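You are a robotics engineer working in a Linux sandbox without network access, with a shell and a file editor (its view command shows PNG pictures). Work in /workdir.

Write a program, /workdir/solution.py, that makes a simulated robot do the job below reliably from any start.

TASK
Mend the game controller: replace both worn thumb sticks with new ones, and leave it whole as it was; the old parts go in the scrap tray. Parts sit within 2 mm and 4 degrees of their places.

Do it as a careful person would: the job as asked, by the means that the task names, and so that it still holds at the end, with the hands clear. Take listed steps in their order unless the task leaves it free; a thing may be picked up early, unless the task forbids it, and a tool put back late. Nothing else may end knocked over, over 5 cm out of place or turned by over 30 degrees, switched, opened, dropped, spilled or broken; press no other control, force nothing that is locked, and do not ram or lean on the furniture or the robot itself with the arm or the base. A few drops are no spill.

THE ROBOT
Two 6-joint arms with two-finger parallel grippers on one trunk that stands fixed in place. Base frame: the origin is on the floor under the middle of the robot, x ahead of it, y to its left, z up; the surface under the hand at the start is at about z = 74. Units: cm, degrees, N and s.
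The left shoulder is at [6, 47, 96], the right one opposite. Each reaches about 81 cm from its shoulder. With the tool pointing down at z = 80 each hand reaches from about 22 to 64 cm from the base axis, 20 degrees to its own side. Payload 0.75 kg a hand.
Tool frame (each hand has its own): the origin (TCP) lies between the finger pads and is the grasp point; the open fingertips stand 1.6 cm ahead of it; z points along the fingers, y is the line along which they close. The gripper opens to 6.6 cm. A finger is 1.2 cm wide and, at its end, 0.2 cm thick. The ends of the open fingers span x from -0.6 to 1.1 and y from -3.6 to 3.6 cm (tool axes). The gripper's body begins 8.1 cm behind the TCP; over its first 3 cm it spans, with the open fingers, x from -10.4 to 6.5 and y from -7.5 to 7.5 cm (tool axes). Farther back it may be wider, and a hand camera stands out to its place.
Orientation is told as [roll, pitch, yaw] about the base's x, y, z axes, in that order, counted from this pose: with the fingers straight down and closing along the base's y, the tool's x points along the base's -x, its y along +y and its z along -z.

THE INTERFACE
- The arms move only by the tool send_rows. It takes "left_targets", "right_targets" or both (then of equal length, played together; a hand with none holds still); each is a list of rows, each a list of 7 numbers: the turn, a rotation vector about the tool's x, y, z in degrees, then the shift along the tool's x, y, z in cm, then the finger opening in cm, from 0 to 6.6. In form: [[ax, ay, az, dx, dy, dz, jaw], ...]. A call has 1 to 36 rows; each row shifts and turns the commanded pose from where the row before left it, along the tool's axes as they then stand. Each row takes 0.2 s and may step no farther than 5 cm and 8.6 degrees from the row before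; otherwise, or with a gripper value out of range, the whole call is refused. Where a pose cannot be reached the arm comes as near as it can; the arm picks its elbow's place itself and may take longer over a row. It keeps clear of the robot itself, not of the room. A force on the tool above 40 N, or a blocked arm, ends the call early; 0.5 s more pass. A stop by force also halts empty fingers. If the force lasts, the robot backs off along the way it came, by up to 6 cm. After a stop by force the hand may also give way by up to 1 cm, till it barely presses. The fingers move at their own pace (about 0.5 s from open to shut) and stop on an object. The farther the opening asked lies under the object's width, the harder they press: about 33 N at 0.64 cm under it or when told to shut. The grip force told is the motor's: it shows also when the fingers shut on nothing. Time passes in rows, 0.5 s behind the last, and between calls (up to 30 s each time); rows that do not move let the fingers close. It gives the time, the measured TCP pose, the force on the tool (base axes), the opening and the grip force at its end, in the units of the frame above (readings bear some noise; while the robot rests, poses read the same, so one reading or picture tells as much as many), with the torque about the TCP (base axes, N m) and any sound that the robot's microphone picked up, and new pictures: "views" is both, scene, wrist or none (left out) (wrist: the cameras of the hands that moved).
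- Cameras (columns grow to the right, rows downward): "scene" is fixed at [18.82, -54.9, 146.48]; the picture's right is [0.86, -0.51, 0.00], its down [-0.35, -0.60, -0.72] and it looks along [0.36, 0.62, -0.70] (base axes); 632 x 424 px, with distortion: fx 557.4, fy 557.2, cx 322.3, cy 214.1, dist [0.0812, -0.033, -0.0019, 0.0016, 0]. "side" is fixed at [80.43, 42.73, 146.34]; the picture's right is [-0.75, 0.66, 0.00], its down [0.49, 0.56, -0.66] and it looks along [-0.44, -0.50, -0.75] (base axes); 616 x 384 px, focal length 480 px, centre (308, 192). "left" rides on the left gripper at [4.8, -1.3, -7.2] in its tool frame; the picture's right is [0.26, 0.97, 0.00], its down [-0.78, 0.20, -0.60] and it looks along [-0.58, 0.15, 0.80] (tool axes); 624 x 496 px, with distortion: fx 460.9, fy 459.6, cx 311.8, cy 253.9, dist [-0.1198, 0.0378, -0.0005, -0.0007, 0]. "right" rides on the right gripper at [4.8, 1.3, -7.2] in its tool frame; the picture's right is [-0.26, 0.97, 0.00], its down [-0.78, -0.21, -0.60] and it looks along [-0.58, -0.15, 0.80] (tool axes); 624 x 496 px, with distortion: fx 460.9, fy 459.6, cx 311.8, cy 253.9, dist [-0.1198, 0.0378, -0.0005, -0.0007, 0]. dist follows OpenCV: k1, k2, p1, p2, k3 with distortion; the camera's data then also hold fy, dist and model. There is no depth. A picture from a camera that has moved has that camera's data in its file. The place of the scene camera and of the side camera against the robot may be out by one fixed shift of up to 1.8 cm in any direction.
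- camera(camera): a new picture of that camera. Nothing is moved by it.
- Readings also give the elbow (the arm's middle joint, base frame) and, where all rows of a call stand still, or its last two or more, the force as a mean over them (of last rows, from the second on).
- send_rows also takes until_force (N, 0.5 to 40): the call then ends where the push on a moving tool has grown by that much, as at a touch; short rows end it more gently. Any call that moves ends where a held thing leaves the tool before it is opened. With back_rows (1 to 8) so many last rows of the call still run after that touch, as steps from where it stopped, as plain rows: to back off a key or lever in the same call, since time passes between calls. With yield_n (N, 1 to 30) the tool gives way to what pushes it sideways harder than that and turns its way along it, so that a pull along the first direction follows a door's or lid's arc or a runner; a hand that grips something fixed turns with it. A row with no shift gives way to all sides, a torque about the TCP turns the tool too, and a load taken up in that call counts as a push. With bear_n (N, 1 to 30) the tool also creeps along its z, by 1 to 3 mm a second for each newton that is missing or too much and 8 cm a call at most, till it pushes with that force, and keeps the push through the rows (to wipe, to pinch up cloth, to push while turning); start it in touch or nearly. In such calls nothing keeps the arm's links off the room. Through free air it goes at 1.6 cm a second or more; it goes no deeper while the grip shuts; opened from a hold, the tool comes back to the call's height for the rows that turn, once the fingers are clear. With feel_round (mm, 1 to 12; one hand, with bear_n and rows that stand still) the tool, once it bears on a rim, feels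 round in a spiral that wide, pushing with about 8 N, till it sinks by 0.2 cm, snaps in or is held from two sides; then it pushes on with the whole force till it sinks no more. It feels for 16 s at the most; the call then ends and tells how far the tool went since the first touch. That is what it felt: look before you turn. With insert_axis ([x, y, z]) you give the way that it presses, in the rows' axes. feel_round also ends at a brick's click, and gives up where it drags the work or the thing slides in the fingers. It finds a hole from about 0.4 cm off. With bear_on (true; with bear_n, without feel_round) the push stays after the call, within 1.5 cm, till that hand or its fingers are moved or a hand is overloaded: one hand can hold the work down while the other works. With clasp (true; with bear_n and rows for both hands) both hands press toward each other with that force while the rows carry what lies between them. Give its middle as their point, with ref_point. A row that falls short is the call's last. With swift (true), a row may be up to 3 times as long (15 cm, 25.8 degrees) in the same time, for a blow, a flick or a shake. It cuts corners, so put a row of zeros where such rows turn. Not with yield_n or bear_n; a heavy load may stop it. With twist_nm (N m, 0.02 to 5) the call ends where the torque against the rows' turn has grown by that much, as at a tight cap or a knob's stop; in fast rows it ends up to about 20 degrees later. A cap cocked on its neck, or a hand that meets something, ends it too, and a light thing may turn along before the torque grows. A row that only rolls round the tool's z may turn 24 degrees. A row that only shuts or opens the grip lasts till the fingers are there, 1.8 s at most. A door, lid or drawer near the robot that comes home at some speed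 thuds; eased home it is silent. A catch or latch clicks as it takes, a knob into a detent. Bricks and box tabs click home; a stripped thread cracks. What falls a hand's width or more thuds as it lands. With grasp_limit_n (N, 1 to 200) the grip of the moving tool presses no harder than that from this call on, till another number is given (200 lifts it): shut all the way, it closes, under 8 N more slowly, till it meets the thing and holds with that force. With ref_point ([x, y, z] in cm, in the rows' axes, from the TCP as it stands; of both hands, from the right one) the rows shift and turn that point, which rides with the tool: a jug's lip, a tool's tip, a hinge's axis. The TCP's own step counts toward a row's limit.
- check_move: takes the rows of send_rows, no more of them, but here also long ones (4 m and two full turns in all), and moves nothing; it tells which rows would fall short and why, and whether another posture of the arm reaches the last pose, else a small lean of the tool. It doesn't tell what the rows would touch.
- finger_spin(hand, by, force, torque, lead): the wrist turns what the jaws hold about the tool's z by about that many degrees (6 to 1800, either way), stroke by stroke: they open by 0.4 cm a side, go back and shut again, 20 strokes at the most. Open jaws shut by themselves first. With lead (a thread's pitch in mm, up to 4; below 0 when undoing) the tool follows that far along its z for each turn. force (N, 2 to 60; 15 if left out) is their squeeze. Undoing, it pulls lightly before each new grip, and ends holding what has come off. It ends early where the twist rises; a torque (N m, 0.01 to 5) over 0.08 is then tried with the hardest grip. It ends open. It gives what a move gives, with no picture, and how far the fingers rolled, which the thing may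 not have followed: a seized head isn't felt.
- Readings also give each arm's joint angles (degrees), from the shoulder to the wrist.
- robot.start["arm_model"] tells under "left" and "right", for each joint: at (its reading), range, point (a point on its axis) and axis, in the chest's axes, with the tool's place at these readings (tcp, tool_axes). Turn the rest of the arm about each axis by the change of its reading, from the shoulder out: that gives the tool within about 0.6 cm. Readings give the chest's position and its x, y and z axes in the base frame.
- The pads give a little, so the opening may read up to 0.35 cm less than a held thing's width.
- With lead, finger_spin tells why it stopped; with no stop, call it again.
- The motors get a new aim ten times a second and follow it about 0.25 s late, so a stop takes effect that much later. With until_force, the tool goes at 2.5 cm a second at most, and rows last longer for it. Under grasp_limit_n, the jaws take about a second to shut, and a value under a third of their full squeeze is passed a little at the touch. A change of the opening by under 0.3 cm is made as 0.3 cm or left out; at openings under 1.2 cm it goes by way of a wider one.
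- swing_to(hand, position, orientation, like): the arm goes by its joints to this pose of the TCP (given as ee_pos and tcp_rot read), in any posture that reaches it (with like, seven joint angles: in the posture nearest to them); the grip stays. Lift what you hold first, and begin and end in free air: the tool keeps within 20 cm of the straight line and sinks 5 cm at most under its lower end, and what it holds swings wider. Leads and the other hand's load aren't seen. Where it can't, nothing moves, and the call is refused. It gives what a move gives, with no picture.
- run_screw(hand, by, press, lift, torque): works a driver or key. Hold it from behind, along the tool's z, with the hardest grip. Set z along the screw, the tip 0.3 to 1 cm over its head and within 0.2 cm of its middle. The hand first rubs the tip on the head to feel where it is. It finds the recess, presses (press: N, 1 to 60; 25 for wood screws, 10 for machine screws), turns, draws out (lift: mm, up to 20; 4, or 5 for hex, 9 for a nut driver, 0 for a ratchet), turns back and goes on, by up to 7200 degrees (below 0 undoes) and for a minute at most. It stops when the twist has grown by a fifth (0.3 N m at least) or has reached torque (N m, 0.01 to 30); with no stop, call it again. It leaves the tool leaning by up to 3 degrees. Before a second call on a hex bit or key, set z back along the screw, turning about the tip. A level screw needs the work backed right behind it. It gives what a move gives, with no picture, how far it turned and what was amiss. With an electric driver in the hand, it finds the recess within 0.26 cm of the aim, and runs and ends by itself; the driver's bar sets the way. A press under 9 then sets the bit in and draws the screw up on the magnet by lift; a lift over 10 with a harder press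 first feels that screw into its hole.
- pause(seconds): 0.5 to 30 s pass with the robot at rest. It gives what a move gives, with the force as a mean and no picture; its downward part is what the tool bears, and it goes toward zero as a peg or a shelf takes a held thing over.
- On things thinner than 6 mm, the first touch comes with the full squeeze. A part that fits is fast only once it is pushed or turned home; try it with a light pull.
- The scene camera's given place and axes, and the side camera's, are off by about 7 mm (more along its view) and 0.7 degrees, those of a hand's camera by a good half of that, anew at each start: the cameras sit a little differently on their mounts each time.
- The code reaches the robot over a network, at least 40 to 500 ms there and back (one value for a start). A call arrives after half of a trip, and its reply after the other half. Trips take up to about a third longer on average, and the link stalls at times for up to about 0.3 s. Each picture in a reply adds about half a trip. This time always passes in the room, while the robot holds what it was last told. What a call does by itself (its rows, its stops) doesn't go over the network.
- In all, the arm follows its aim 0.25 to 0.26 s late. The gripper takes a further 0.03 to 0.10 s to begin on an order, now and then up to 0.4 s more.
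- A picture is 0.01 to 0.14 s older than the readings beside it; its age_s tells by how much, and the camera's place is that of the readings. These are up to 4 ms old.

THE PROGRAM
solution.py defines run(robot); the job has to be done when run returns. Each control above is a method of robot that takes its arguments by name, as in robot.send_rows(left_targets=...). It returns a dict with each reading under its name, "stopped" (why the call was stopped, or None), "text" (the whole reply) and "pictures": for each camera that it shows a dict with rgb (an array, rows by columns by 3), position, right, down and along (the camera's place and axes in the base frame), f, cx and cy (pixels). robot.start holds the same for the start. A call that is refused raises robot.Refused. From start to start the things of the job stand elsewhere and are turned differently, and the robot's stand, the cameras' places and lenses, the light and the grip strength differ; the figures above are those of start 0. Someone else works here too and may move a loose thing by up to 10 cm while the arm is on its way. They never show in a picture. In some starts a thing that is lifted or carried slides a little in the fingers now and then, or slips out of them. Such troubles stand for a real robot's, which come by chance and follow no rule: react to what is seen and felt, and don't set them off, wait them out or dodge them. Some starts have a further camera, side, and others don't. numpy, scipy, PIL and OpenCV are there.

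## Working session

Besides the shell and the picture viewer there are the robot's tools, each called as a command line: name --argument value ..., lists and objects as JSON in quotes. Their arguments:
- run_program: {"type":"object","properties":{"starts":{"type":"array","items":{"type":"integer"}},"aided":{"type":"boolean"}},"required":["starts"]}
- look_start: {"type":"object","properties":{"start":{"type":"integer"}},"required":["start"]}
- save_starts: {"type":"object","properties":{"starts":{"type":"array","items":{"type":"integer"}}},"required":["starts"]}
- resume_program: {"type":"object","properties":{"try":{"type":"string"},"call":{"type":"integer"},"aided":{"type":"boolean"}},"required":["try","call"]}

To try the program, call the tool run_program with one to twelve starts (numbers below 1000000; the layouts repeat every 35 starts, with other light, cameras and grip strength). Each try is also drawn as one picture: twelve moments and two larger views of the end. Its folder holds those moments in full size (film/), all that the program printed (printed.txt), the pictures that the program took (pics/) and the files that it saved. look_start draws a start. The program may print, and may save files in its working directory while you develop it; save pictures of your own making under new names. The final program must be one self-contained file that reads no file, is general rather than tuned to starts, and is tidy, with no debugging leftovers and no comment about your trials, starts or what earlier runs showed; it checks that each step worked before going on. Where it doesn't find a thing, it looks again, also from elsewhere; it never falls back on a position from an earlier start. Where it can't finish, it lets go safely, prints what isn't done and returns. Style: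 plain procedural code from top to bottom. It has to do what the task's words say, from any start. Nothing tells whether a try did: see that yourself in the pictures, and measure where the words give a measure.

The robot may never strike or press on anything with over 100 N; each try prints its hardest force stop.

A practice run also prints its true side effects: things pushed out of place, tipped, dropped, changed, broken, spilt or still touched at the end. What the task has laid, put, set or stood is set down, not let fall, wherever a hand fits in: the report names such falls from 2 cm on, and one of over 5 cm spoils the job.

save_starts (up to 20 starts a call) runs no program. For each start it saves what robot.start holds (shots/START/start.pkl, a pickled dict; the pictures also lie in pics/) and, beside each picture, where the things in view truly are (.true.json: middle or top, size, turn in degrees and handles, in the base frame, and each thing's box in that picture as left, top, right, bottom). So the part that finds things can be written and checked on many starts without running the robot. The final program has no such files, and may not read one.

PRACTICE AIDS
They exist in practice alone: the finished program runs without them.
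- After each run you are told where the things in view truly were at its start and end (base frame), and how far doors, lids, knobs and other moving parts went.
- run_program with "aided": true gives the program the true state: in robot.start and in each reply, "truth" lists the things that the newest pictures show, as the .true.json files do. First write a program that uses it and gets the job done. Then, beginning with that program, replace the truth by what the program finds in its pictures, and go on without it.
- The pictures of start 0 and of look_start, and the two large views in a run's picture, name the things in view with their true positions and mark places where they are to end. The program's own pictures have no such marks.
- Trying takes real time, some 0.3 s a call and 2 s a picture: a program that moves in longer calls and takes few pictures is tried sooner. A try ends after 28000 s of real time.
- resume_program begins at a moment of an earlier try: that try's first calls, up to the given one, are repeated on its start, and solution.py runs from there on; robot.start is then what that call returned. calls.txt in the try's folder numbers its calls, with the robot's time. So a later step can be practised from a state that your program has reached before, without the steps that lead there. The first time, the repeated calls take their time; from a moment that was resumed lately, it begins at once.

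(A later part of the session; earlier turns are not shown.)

```bash
cd /workdir && sed -n 800,1200p solution.py
```

```text
            break
    return best


def free_spots(name, near, yaws, obstacles, hands=("left",)):
    """Poses within the hands' reach where a part has mat and room around it, the nearest first."""
    points = points_of(name, pose())
    places = GRID[::6, ::6, :2][S["mat"][::6, ::6] > 3]
    for hand in hands:
        places = places[norm(places - SHOULDER[hand][:2], axis=1) < 64]
    for x, y in places[np.argsort(norm(places - near[:2, 3], axis=1))]:
        for yaw in yaws:
            T = pose(x, y, near[2, 3], yaw)
            placed = carry(T, points)
            if S["mat"][cells(placed)].min() > 2 and clearance(placed, obstacles) > 2.5:
                yield T


def fitting_grip(name, twist=0):
    return pose(0, 0, GRIP[kind_of(name)][0], 180 + twist, 20)


def openings(name, grip):
    """The fingers' opening before and after they close on a part in this grip."""
    return GRIP[name + " bridge" if name in GATE and abs(grip[0, 1]) > 0.7 else kind_of(name)][1:]


def carrying_grips(name):
    """The usual ways to grip a lying part. A toppled stick is taken by its base, best with the hand
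    leaning toward its cap, or else end to end."""
    T, z = S["lying"][name], GRIP[kind_of(name)][0]
    if toppled(T):
        by_base = [pose(z=0.25, pitch=lean - tilt_of(T)) @ pose(z=-0.35, yaw=yaw) for lean in (35, 10, -15) for yaw in (0, 180)]
        return by_base + [pose(z=1.2, pitch=-tilt_of(T)) @ pose(z=-0.2, yaw=yaw, pitch=lean) for lean in (20, -20) for yaw in (90, -90)]
    pitches, yaws = ((20, 35), range(0, 360, 30)) if name in STICKS else ((20, 35, 0, -20), (180, 0))
    return [pose(0, 0, z + 0.15 * (pitch > 20), yaw, pitch) for pitch in pitches for yaw in yaws]


def cramped_grips(name):
    """Further ways to grip a part that lies close to something, or at the edge of the hands' reach."""
    if name in GATE:
        middle = pose(0, SEAT["new 1"][1, 3] - SEAT[name][1, 3], GRIP[name + " bridge"][0])
        return [middle @ pose(yaw=yaw) @ pose(-pitch / 80, pitch=pitch) for pitch in (20, 0, -20) for yaw in (90, -90)]
    if name in STICKS and not toppled(S["lying"][name]):
        return [pose(0, 0, GRIP["new"][0] + 0.15, yaw, pitch) for pitch in (15, 35, -20, -35) for yaw in range(0, 360, 15)]
    return []


def carrying_ease(hand, name, grip, A, B, obstacles, allowance=0):
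    """The ease of taking a part from A to B in one grip. The allowance makes up for a cramped start."""
    jaw, width = openings(name, grip)
    end = (41 - max(tilt_of(A @ grip), tilt_of(B @ grip))) / 3
    if end > -2:
        end = min(end, ease(hand, B @ grip, min(jaw, width + 1.5), obstacles))
    least = end if end < -2 else min(end, ease(hand, A @ grip, jaw, obstacles))
    if least < -2:
        return least - 3
    start = raised(A @ grip, 5)
    way = between(hand, start, raised(B @ grip, 5), 3)
    least = min(least, 27 - len(way), *(ease(hand, G, jaw, obstacles) for G in [start, *way[::-2]]))
    return least if least < -2 else min(least + allowance, end)


def plan_shift(name, spots, grips=()):
    """A hand, a grip and one of the spots to carry a lying part to, and their ease."""
    T, around = S["lying"][name], solids(name)
    obstacles = {"left": around + (holder(S["lying"]["controller"]) if S["holding"] else []), "right": around}
    takes, best = [], -99
    for group in [grips] if grips else [carrying_grips(name), cramped_grips(name)]:
        if best < -1:
            takes += [(hand, grip, min(ease(hand, raised(T @ grip, dz), openings(name, grip)[0], obstacles[hand]) for dz in (0, 5)))
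                      for hand in HANDS for grip in group]
            best = max(value for *_, value in takes)
    if best < -2:
        return None, best
    allowance = max(0, 0.5 - best)
    takes = [(hand, grip) for hand, grip, value in takes if value + allowance >= 0]
    return choose(((hand, grip, spot) for spot in spots for hand, grip in takes),
                  lambda o: carrying_ease(o[0], name, o[1], T, o[2], obstacles[o[0]], allowance))


def plan_fitting(name, T, W, twists=(0, -15, 15, -30)):
    """A grip on a part at T and the seat to press it into, and their ease. A stick fits either way round."""
    turns = [(twist, flip) for twist in twists for flip in (0, 180)] if name in NEW else [(0, 0)]
    options = [(fitting_grip(name, twist + flip), SEAT[name] @ pose(yaw=flip)) for twist, flip in turns]
    obstacles = solids(name, "controller") + holder(W)
    return choose(options, lambda o: carrying_ease("left", name, o[0], T, W @ o[1], obstacles))


def work_ease(W):
    """The ease of holding the controller at W and working on it."""
    obstacles = solids("controller", *NEW)
    return min(ease("right", W @ HOLD, 5.5, obstacles, 3), (20 - abs(wrap(yaw_of(W) + 100))) / 10,
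               *(ease("left", W @ SEAT[name] @ fitting_grip(name), 6.6, obstacles, 4.5) for name in WORN))


def plan_work():
    """Where the controller is to lie for the work."""
    W = S["lying"]["controller"]
    spots = free_spots("controller", W, WORK_YAWS, solids("controller", *NEW))
    return W if work_ease(W) >= -0.5 else choose(spots, work_ease)[0]


# ---------------------------------------------------------------- finding things

SWEEP = {"left": [(44, 30), (44, 18), (44, 6), (44, -8), (61, -2), (63, 14), (63, 30), (32, 24), (32, 6)],
         "right": [(40, -8), (55, -8), (50, -22)]}


def viewpoint(hand, x, y):
    """A pose high over the table from which the hand's camera sees the place x, y beside the fingers."""
    side = 1 if hand == "left" else -1
    aim = np.array([x, y + 6 * side]) - SHOULDER[hand][:2]
    place = aim * min(1, 53 / norm(aim))
    return frame(turn(lean_to(np.r_[place - aim, 60])) @ pose(yaw=80 * side, pitch=32)[:3, :3],
                 (*(SHOULDER[hand][:2] + place), TABLE + 28))


def view_from_above(hand, x, y):
    use(hand)
    travel(hand, viewpoint(hand, x, y), 6.6)
    return take_picture(hand)


def search(name):
    """Find a thing on the table: where it was last, then all over the mat. A part that does not show by its
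    colour is next sought as a fallen one, by its edges alone."""
    kind, last = kind_of(name), S["lying"].get(name)
    views = [(hand, *place) for hand in (HANDS[::-1] if kind == "tray" else HANDS) for place in SWEEP[hand]]
    if last is not None:
        views.sort(key=lambda view: norm(last[:2, 3] - view[1:]) + 20 * (view[0] == "right" and S["holding"]))
        views.insert(0, (views[0][0], *last[:2, 3]))
    taken = {other: place_of(other) for other in STICKS if name in STICKS and other != name and place_of(other) is not None}
    twins = [T for other, T in taken.items() if kind_of(other) == kind]
    opened = name == "controller" and "plate" not in S["fitted"]
    for hand, x, y in views:
        picture = view_from_above(hand, x, y)
        if name in S["fallen"] or opened:
            found = fallen_parts(picture, "board" if opened else kind, x, y, yaw_of(last), [(kind, T) for T in taken.values()])
        else:
            found = [T for T in sightings(picture, kind) if all(apart(T, twin) > 3 for twin in twins)]
        if found:
            T = found[0] if last is None else min(found, key=lambda T: apart(T, last))
            flipped = kind == "retainer" and twisted(T, last) > 90
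            S["lying"][name] = (T if name in S["fallen"] else level(T, TABLE)) @ pose(yaw=180 * flipped)
            S["missed"].discard(name)
            return
    if last is not None and kind != "tray":
        S["fallen"].add(name)
    raise Trouble(f"the {name} was not found")


def survey():
    """Find the tray, the controller and the new sticks, and map the free mat."""
    right, left = ([view_from_above(hand, *place) for place in SWEEP[hand][:7]] for hand in HANDS[::-1])
    for name, pictures in (("controller", right), ("tray", right), ("controller", left)):
        found = [(apart(T, eye_of(picture)), T) for picture in pictures for T in sightings(picture, name)]
        if found:
            S["lying"][name] = level(min(found, key=lambda f: f[0])[1], TABLE)
    sticks = []
    for seen in sorted((sightings(picture, "new") for picture in left), key=len, reverse=True):
        sticks += [T for T in seen if all(apart(T, other) > 4.5 for other in sticks)]
    S["lying"].update(zip(NEW, (level(T, TABLE) for T in sticks)))
    for name in ("controller", "tray", *NEW):
        if name not in S["lying"]:
            search(name)
    S["home"] = S["lying"]["controller"]
    map_table(*np.any([laid_flat(picture, 0)[1:] for picture in right + left], axis=0))


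def see(picture, name, guess, reach=0.4, twist=0, hiding=(), turns=(0,)):
    """Where a part is, be it on the table or in the controller. Gives None if it is not near the guess."""
    kind, others = kind_of(name), list(hiding)
    if name == "controller" or name in S["fitted"]:
        W = guess @ inv(SEAT[name])
        others += [(kind_of(other), W @ SEAT[other]) for other in S["fitted"] - {"plate", kind}]
        if kind != "retainer" and "plate" not in S["fitted"]:
            W = look(picture, "board", W, reach, twist, others=others)
            return None if W is None else W @ SEAT[name]
    return look(picture, kind, guess, reach, twist, others=others, turns=turns, askew=8 * (name in S["fallen"]))


def find(hand, name, guess, reach=0.4, twist=0, otherwise="missed"):
    """Look at a part that must be near the guess, and keep its place."""
    T = see(take_picture(hand), name, guess, reach, twist, turns=(0, 90) if name in NEW and not toppled(guess) else (0,))
    if T is None:
        S[otherwise].add("controller" if name in S["fitted"] else name)
        raise Trouble(f"the {name} is not where it was")
    if name in S["fitted"]:
        S["lying"]["controller"] = T @ inv(SEAT[name])
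    else:
        S["lying"][name] = T
    return T


# ---------------------------------------------------------------- handling things

def overhead(hand, G):
    """The upright pose high above G and nearer the shoulder, with the wrist turned as it is at G."""
    reach = G[:2, 3] - SHOULDER[hand][:2]
    T = pose(*SHOULDER[hand][:2] + reach * min(1, 43 / norm(reach)), TABLE + 24, yaw_of(G))
    return T @ pose(yaw=posture(hand, T)[1][5] - posture(hand, G)[1][5])


def travel(hand, G, jaw):
    """Take the empty hand to G: straight across if there is room, else by way of the open air."""
    A, B = (raised(T, max(0, TABLE + 6.5 - T[2, 3])) for T in (where(hand), G))
    obstacles = solids() + (holder(S["lying"]["controller"]) if S["holding"] and hand == "left" else [])
    routes = [A, B], [A, overhead(hand, A), overhead(hand, B), B]
    direct, round_about = (min(ease(hand, T, jaw, obstacles, 0.7) for ends in zip(route, route[1:])
                               for T in between(hand, *ends, 3)) for route in routes)
    S[hand]["jaw"] = jaw
    if "stopped" in move(hand, *routes[int(direct < min(0, round_about - 0.2))], G, step=3.5):
        raise Trouble(f"the {hand} hand was stopped on its way")


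def use(hand):
    """Clear the way for one hand."""
    other = HANDS[hand == "left"]
    if hand == "right":
        let_go()
    if not (other == "right" and S["holding"]) and apart(where(other), REST[other]) > 3:
        travel(other, REST[other], 6.6)


def hold():
    """The right hand grips a handle and presses the controller onto the table."""
    if S["holding"]:
        if push("right") < 10:
            shove("right", 18 - push("right"))
        return
    arrange()
    use("right")
    W = S["lying"]["controller"]
    travel("right", W @ pose(0.3, -2, 8) @ HOLD, 5.5)
    W = find("right", "controller", W, 2.5, 8)
    for back in (4, 1.5):
        move("right", W @ HOLD @ pose(z=back), step=1.5)
        W = find("right", "controller", W, 0.8)
    for _ in range(2):
        move("right", W @ HOLD, step=0.5)
    S["holding"] = True
    set_jaw("right", 0)
    if abs(opening("right") - 3.0) > 0.4:
        raise Trouble("the handle was not gripped")
    shove("right", 18)
    inspect(2.5)


def let_go():
    """The right hand leaves the handle, if it holds it."""
    if S["holding"]:
        S["holding"] = False
        shove("right", 1 - push("right"))
        set_jaw("right", 5.5)
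        move("right", where("right") @ pose(z=3), raised(where("right") @ pose(z=3), 4), step=1)


def inspect(reach=0.4):
    """Look at the controller from where the work on it is done."""
    W = S["lying"]["controller"]
    travel("left", W @ pose(0, 0, 6.5, 180, 20), S["left"]["jaw"])
    return find("left", "controller", W, reach, 8 if reach > 1 else 0)


def come_to(hand, G, tolerance):
    """Come down to G, and again till the hand is close enough to it."""
    for _ in range(4):
        approach(hand, G, -0.8)
        miss = gap(where(hand), G)[3:]
        if max(norm(miss[:2]), abs(miss[2])) < tolerance or miss[2] < -1:
            break
    if norm(miss) > 3 * tolerance:
        raise Trouble(f"the {hand} hand does not get to its part")


def grasp(hand, name, grip):
    """Close on a part, and measure how it sits in the hand."""
    jaw, width = openings(name, grip)
    guess = place_of(name)
    travel(hand, raised(guess @ grip, 5), jaw)
    T = find(hand, name, guess, 1.6, 4)
    if norm(gap(guess, T)[:3]) > 45:
        raise Trouble(f"the {name} is turned otherwise than it seemed")
    come_to(hand, raised(T @ grip, 2.2), 0.4)
    T = find(hand, name, T)
    come_to(hand, T @ grip, 0.17)
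    set_jaw(hand, 0)
    if not (2.1 < opening(hand) < 2.8 if toppled(T) else abs(opening(hand) - width) < 0.2):
        raise Trouble(f"the {name} was not gripped")
    seen = see(take_picture(hand), name, T)
    S[hand].update(load=name, width=opening(hand), held=inv(where(hand)) @ (T if seen is None else seen))


def load_of(hand):
    """The pose of the part in the hand."""
    return where(hand) @ S[hand]["held"]


def placing(hand, T):
    """The hand's pose that brings its part to T."""
    return T @ inv(S[hand]["held"])


def check_load(hand):
    """Make sure that the part is still between the fingers."""
    name = S[hand]["load"]
    if abs(opening(hand) - S[hand]["width"]) > 0.35:
        S[hand]["load"] = None
        if name not in S["fitted"]:
            S["lying"][name] = level(load_of(hand), TABLE)
            S["fallen"].add(name)
        raise Trouble(f"the {name} slipped out of the fingers")


def look_at_load(hand):
    """Measure again how the part sits in the fingers. Gives the picture."""
    picture = take_picture(hand)
    check_load(hand)
    T = look(picture, kind_of(S[hand]["load"]), load_of(hand), 0, askew=4)
    if T is not None:
        S[hand]["held"] = inv(where(hand)) @ T
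    return picture


def lowest(name, T):
    return points_of(name, T)[:, 2].min()


def floor_under(name):
    """The table's height, as the hand that took the part has seen it."""
    return min(lowest(name, S["lying"][name]), S["lying"]["controller"][2, 3] + 1)


def carry_over(hand, target):
    """Take the held part over the target, all the way no higher than the things under it need."""
    name, held, obstacles = S[hand]["load"], S[hand]["held"], []
    floor = floor_under(name)
    for other in S["lying"].keys() - {name}:
        doubt = 0 if other == "controller" and S["holding"] else 1.3
        obstacles += [(T, B + box(-doubt, doubt, -doubt, doubt, 0, 0)) for T, B in solids_of(other, level(S["lying"][other], floor))]
    way, needed = [where(hand), *between(hand, where(hand), placing(hand, target), 1.5)], []
    for G in way:
        points = points_of(name, G @ held)
        lifts = floor - points[:, 2].min() + np.linspace(1.5, 4.8, 12)
        needed.append(G[2, 3] + next((dz for dz in lifts if clearance(points + (0, 0, dz), obstacles) > 0.95), lifts[-1]))
    needed[0], needed[-1] = max(needed[0], way[0][2, 3]), max(needed[-1], way[-1][2, 3])
    way = [raised(G, max(z - max(abs(k - n) - 1, 0) for n, z in enumerate(needed)) - G[2, 3]) for k, G in enumerate(way)]
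    for path, step in ((way[:1], 0.8), (way[1:], 2)):
        heard = move(hand, *path, step=step, flowing=True)
        check_load(hand)
        if "stopped" in heard:
            raise Trouble(f"the {hand} hand was stopped while it carried the {name}")


def lower(hand):
    """Go down till the held part bears, then take the weight off it."""
    for _ in range(14):
        z = where(hand)[2, 3]
        slide(hand, -0.5)
        short = where(hand)[2, 3] - z + 0.5
        if short > 0.3:
            slide(hand, short)
            return


def release(hand, least=3.2):
    """Open the fingers and lift them straight off. The short first lift shows where the hand drifts to."""
    G = where(hand)
    S[hand]["load"] = None
    set_jaw(hand, float(np.clip(opening(hand) + 1.5, least, 6.6)))
    move(hand, raised(G, 0.8), step=0.4)
    move(hand, raised(G, 1.2), raised(G, 4.5), step=0.8)


def set_down(hand, spot):
    """Carry the held part to the spot, put it down, let go, and see that it lies there."""
    name = S[hand]["load"]
    carry_over(hand, spot)
    look_at_load(hand)
    move(hand, placing(hand, raised(spot, 1.5)), placing(hand, raised(spot, 1.0)), step=0.5)
    check_load(hand)
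    lower(hand)
    S["lying"][name] = level(load_of(hand), load_of(hand)[2, 3])
    release(hand)
    if name not in S["fallen"]:
        find(hand, name, S["lying"][name], otherwise="fallen")


def shift(name, plan, value):
    """Carry a lying part as planned."""
    if value < -2:
        raise Trouble(f"there is no way to move the {name}")
    hand, grip, spot = plan
    use(hand)
    grasp(hand, name, grip)
    set_down(hand, raised(spot, floor_under(name) - lowest(name, spot)))


def plan_in_stages(name, spots, yaws):
    """Plan to carry a stick to one of the spots. If it lies badly for that, first carry it to the middle
```

```bash
cd /workdir && sed -n 1200,1600p solution.py
```

```text
    """Plan to carry a stick to one of the spots. If it lies badly for that, first carry it to the middle
    of the mat, where both hands can get at it."""
    plan = plan_shift(name, spots())
    if plan[1] < -1:
        middle = free_spots(name, pose(40, 0, TABLE), yaws, solids(name), HANDS)
        shift(name, *plan_shift(name, (T for T in middle if apart(T, S["lying"][name]) > 3)))
        plan = plan_shift(name, spots())
    return plan


def lay_ready(name, W, kept):
    """See that a part is out of the way and lies so that the left hand can fit it."""
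    T = S["lying"][name]
    if clearance(points_of(name, T), kept) > 1.5 and plan_fitting(name, T, W)[1] > (-0.5 if name in NEW else -1.2):
        return
    yaws = yaw_of(W) + np.array([0, 180, -30, 150, 90, -90])

    def spots():
        free = free_spots(name, S["lying"][name], yaws[:4], solids(name) + kept)
        return (T for T in free if plan_fitting(name, T, W, [0])[1] >= 0.3)
    shift(name, *plan_in_stages(name, spots, yaws))


def arrange():
    """Lay the new sticks ready, and the controller where both hands can get at it."""
    start, W = S["lying"]["controller"], plan_work()
    if W is None:
        raise Trouble("there is no room to work on the controller")
    way = [moved(start, t * gap(start, W)) for t in np.linspace(0, 1, 5)]
    for name in NEW:
        if name not in S["fitted"]:
            lay_ready(name, W, holder(W) + [solid for T in way for solid in solids_of("controller", T)])
    if W is not start:
        shift("controller", *plan_shift("controller", [W]))


def plan_relaying(name):
    """Plan to lay a fallen part on the free mat. A toppled stick is turned 70 degrees toward standing,
    which from its side is enough; if that cannot be reached, it is first laid where it can."""
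    T, W = S["lying"][name], S["lying"]["controller"]
    obstacles = solids(name) + holder(W)
    if not toppled(T):
        return plan_shift(name, free_spots(name, level(T, W[2, 3]), yaw_of(T) + np.array([0, -30, 30, -90, 90]), obstacles))
    grips = carrying_grips(name)[:2]
    standing = free_spots(name, level(T, W[2, 3] + 0.7), range(0, 360, 30), obstacles)
    plan = plan_shift(name, (spot @ pose(pitch=tilt_of(T) - 70) for spot in standing), grips)
    if plan[1] > -1:
        return plan
    lying = (spot @ pose(pitch=tilt_of(T)) for spot in free_spots(name, pose(40, 10, T[2, 3]), (80, 110, 50), obstacles))
    return plan_shift(name, (spot for spot in lying if any(ease("left", spot @ G, 4.4, obstacles) > 0.5 for G in grips)))


def retrieve(name):
    """Find a part that has fallen, and see that it lies upright with room round it, or in its place.
    If it lies too close to the controller to be gripped, the controller is moved."""
    let_go()
    for _ in range(6):
        search(name)
        T, W = S["lying"][name], S["lying"]["controller"]
        if name in GATE and apart(T, W @ SEAT[name]) < 2:
            use("left")
            travel("left", W @ pose(0, 0, 7.5, 180, 20), 6.6)
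            if find("left", name, T, 1.6, 4)[2, 3] < (W @ SEAT[name])[2, 3] + 0.8:
                S["fitted"].add(name)
                del S["lying"][name]
                break
        elif name in WORN and in_tray(name):
            break
        elif tilt_of(T) < 12 and clearance(points_of(name, T), solids(name)) > 0.5:
            S["lying"][name] = level(T, TABLE)
            break
        plan = plan_relaying(name)
        if plan[1] < -2 and name != "controller":
            spots = free_spots("controller", W, WORK_YAWS, solids("controller"))
            shift("controller", *plan_shift("controller", (T for T in spots if work_ease(T) > -0.5)))
        else:
            shift(name, *plan)
    else:
        raise Trouble(f"the {name} does not come to lie upright")
    S["fallen"].remove(name)


# ---------------------------------------------------------------- taking the controller apart

def pop():
    """Pull a gripped part harder, a little at a time, till its catches let go. Give up if it binds,
    so that the controller rises with it: at once the first time, later with each new try."""
    start, caught = where("left"), S["caught"]
    move("left", raised(start, 0.2), step=0.1, touching=True)
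    for _ in range(16):
        check_load("left")
        rise = where("left")[2, 3] - start[2, 3]
        bound = S["caught"] == len(S["fitted"]) and push("left") < -6.5
        if bound and rise > min(0.3 + 0.3 * S["tries"], 1.3):
            break
        if S["caught"] < caught or rise > 1.0 and not bound:
            return
        slide("left", 0.25)
    raise Trouble(f"the {S['left']['load']} does not come loose")


def stir(radius):
    """Circle the fingertips ever wider by turning the hand about its wrist."""
    aim = S["left"]["aim"]
    wrist = carry(aim, (0.36, 0, 21.55))
    turns = [turn(np.degrees((0.1 + radius * t) / 21.55) * np.array([np.cos(20 * t), np.sin(20 * t), 0])) for t in np.linspace(0, 1, 32)]
    send("left", [frame(R, wrist - R @ wrist) @ aim for R in turns] + [aim] * 2)


def caps_stayed(before, after, W, lift):
    """Whether both caps look as they did in their seats, rather than lifted with the part."""
    for name in WORN:
        cap = W @ SEAT[name] @ pose(z=2.39)
        pattern = patch_of(before, cap)[12:-12, 12:-12]
        seated, lifted = (cv2.matchTemplate(patch_of(after, raised(cap, dz)), pattern, cv2.TM_CCOEFF_NORMED).max() for dz in (0, lift))
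        if lifted > seated:
            return False
    return True


def thread_up(name):
    """Lift the loosened plate or retainer past the caps, which only just fit its openings."""
    gate, room = GATE[name]
    W = S["lying"]["controller"]
    move("left", placing("left", raised(W @ SEAT[name], 0.5)), step=0.3, touching=True)
    for attempt in range(20):
        before = look_at_load("left")
        seen = look(before, "caps on " + name, W, 0.2)
        W = W if seen is None else seen
        off = inv(W @ SEAT[name]) @ load_of("left")
        if attempt and max(abs(off[0, 3]), abs(off[1, 3]) + 2.3 * abs(off[1, 0])) < room * (1 + attempt / 5):
            slide("left", gate + 0.5 - off[2, 3])
            for radius in (0.2, 0.3):
                if (inv(W @ SEAT[name]) @ load_of("left"))[2, 3] < gate + 0.2:
                    stir(radius)
            lift = (inv(W @ SEAT[name]) @ load_of("left"))[2, 3] - gate
            if lift > 0.2:
                slide("left", 0.9 - lift)
                after = take_picture("left")
                lift = (inv(W @ SEAT[name]) @ load_of("left"))[2, 3] - gate
                if lift > 0.5 and caps_stayed(before, after, W, lift):
                    slide("left", 3.0 - gate - lift)
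                    return
        approach("left", placing("left", raised(W @ SEAT[name], gate - 0.22)), gate / 2)
    raise Trouble(f"the {name} does not pass the caps")


def take_off(name):
    """Pull a part off the controller and lay it on the mat."""
    if name not in S["fitted"]:
        return
    hold()
    W, grip = S["lying"]["controller"], fitting_grip(name)
    obstacles = solids("controller") + holder(W)
    near = level(S["lying"]["tray"], W[2, 3]) if name in WORN else W @ pose(-18, 0)
    spots = free_spots(name, near, yaw_of(W) + np.array([0, -30, 15, -60, -85]), solids() + holder(W))
    spot, value = choose(spots, lambda T: carrying_ease("left", name, grip, W @ SEAT[name], T, obstacles))
    if value < -2:
        raise Trouble(f"there is no room for the {name}")
    grasp("left", name, grip)
    if S.get("loosened") != name:
        pop()
    S["loosened"] = name
    if name in GATE:
        thread_up(name)
    S["fitted"].remove(name)
    S["caught"] = int(np.clip(S["caught"], 0, len(S["fitted"])))
    S["lying"][name] = spot
    look_at_load("left")
    set_down("left", spot)


# ---------------------------------------------------------------- putting it together

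# The height of a fitted part's top, and the opening with which the fingertips press on it.
TOP = {"new": (2.39, 0), "retainer": (0.8, 3.0), "plate": (1.1, 4.4)}


def press_home(caught):
    """Push harder till so many parts have caught, then ease off. Gives whether they have."""
    for _ in range(9):
        if S["caught"] < caught and push("left") < 32:
            shove("left", 4)
    shove("left", 2 - push("left"))
    return S["caught"] >= caught


def make_fast():
    """If a fitted part was heard to come loose again, press on one after the other till it has caught."""
    for name in (*NEW, "plate" if "plate" in S["fitted"] else "retainer"):
        if name in S["fitted"] and S["caught"] < len(S["fitted"]):
            hold()
            top, jaw = TOP[kind_of(name)]
            S["left"]["jaw"] = 4.4
            G = inspect() @ SEAT[name] @ pose(0.45 * (name in NEW), 0, top + 0.2, 180, 20)
            travel("left", raised(G, 2), jaw)
            come_to("left", raised(G, 0.4), 0.25)
            lower("left")
            press_home(len(S["fitted"]))
            move("left", raised(G, 3), step=0.8)
    if S["caught"] < len(S["fitted"]):
        print("A part was heard to come loose, and no snap was heard when all were pressed again.")
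    S["caught"] = len(S["fitted"])


def press_in(name, seat):
    """Line the held part up over its seat, feel it in and press till it snaps."""
    W = S["lying"]["controller"]
    hover = {"plate": 1.9, "retainer": 2.1, "new": 0.45}[kind_of(name)]
    for attempt in range(7):
        picture = look_at_load("left")
        seen = None if name == "plate" else see(picture, "controller", W, hiding=[(kind_of(name), load_of("left"))])
        W = W if seen is None else seen
        off = inv(W @ seat) @ load_of("left")
        if attempt and abs(off[:2, 3]).max() < 0.06:
            break
        approach("left", placing("left", raised(W @ seat, hover)), -0.8)
    S["lying"]["controller"] = W
    caught = S["caught"] + 1
    slide("left", -off[2, 3] - 0.3)
    for _ in range(3):
        if S["caught"] >= caught:
            break
        feel(10, 3)
        look_at_load("left")
        off = inv(W @ seat) @ load_of("left")
        if off[2, 3] < 0.5:
            break
    return press_home(caught)


def put_on(name):
    """Fetch a part from the mat and snap it into the controller."""
    if name in S["fitted"]:
        return make_fast()
    W = S["lying"]["controller"]
    lay_ready(name, W, holder(W))
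    hold()
    W = S["lying"]["controller"]
    (grip, seat), value = plan_fitting(name, S["lying"][name], W)
    grasp("left", name, grip)
    carry_over("left", W @ seat)
    for _ in range(2):
        snapped = press_in(name, seat)
        threaded = name in GATE and (inv(S["lying"]["controller"] @ seat) @ load_of("left"))[2, 3] < 0.7
        if snapped or threaded:
            break
    else:
        raise Trouble(f"the {name} does not snap in")
    S["fitted"].add(name)
    del S["lying"][name]
    release("left", 4.8)
    inspect()
    make_fast()


# ---------------------------------------------------------------- the job

def begin(robot):
    S.update(robot=robot, left={}, right={}, lying={}, fitted={"plate", "retainer", *WORN}, holding=False,
             missed=set(), fallen=set(), caught=4, far=np.full(GRID.shape[1], 50.0))
    note(robot.start)
    for hand in HANDS:
        arm = S[hand]
        arm.update(aim=read(hand), jaw=6.6, load=None, tilt=np.eye(3), side=np.zeros(6), sag=np.zeros(6), miss=np.zeros(6), play=PLAY)


def measure_cameras():
    """Measure each hand's camera against its fingers, against another background if need be."""
    for hand in HANDS:
        S[hand]["eye"], quality = find_fingers(take_picture(hand))
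        for place in SWEEP[hand][:3]:
            if quality < 0.7:
                S[hand]["eye"], quality = find_fingers(view_from_above(hand, *place))


def tray_spots():
    tray = S["lying"]["tray"]
    for x, y in ((2.2, 2.2), (-2.2, -2.2), (2.2, -2.2), (-2.2, 2.2)):
        if all(apart(tray @ pose(x, y), S["lying"][name]) > 4 for name in WORN):
            yield from (level(tray @ pose(x, y, 0, yaw), tray[2, 3] + 0.4) for yaw in range(0, 360, 45))


def tray_view(picture, spot):
    """Where to hold a stick, turned as at its spot, for the hand's camera to see most of the tray."""
    hand, tray = picture["hand"], S["lying"]["tray"]

    def worth(T):
        G = placing(hand, T)
        seen = showing(picture, inv(G @ S[hand]["eye"]) @ tray, EDGES["tray"], fingers_in(picture))
        return min(seen.sum(), 120) - 2 * apart(T, spot) + 50 * min(0, ease(hand, G, 2.0, solids(S[hand]["load"])))
    return max((frame(spot[:3, :3], carry(tray, (x, y, 4.6))) for x in range(-8, 9, 2) for y in range(-8, 9, 2)), key=worth)


def scrap(name):
    """Set a worn stick down in the tray, handing it on across the mat if need be."""
    if in_tray(name):
        return
    let_go()
    plan, value = plan_in_stages(name, tray_spots, range(0, 360, 90))
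    if value < -2:
        raise Trouble(f"there is no way to get the {name} into the tray")
    hand, grip, spot = plan
    use(hand)
    grasp(hand, name, grip)
    tray = S["lying"]["tray"]
    carry_over(hand, tray_view(look_at_load(hand), spot))
    seen = find(hand, "tray", tray, 2.5, 4)
    set_down(hand, level(seen @ inv(tray) @ spot, seen[2, 3] + 0.4))


def put_back():
    """Lay the controller where it was found."""
    make_fast()
    let_go()
    W, home = S["lying"]["controller"], S["home"]
    free = clearance(points_of("controller", home), solids("controller")) > 0.5
    if free and (apart(W, home) > 2.5 or twisted(W, home) > 15):
        shift("controller", *plan_shift("controller", [home]))
    if S["caught"] < len(S["fitted"]):
        raise Trouble("a part of the controller came loose")


def recover():
    """After a mishap: set down what a hand still holds, let go, and look for what was missed."""
    for hand in HANDS:
        name = S[hand]["load"]
        if name in S["fitted"]:
            lower(hand)
            release(hand)
            let_go()
        elif name:
            set_down(hand, S["lying"][name])
        elif (hand == "left" or not S["holding"]) and where(hand)[2, 3] < TABLE + 8:
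            release(hand)
    if S["tries"] > 1:
        let_go()
    for name in S["missed"] - S["fallen"]:
        search(name)
    for name in list(S["fallen"]):
        retrieve(name)


def withdraw():
    """Set down what is still held, let go and take the hands clear."""
    for hand in HANDS:
        if S[hand]["load"]:
            lower(hand)
            release(hand)
    let_go()
    for hand in HANDS:
        travel(hand, REST[hand], 6.6)


def attempt(step, *arguments):
    """Do a step; after a mishap, put things right and try it again. Gives whether it was done."""
    for tries in range(7):
        S["tries"] = tries
        try:
            if tries and step is not withdraw:
                recover()
            step(*arguments)
            return True
        except (Trouble, S["robot"].Refused) as trouble:
            print(f"Trouble: {trouble}.")
    return False


STEPS = [("measure the hand cameras", measure_cameras), ("find the parts", survey),
         *((f"take the {name} off", take_off, name) for name in ("plate", "retainer", *WORN)),
         *((f"put the {name} on", put_on, name) for name in (*NEW, "retainer", "plate")),
         *((f"put the {name} in the tray", scrap, name) for name in WORN), ("put the controller back", put_back)]


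def run(robot):
    begin(robot)
    for n, (_, *step) in enumerate(STEPS):
        if not attempt(*step):
            print("Not done:", "; ".join(words for words, *_ in STEPS[n:]))
            break
    else:
        print("Both thumb sticks are replaced, and the worn ones are in the scrap tray.")
    if not attempt(withdraw):
        print("Not done: take the hands clear")
```

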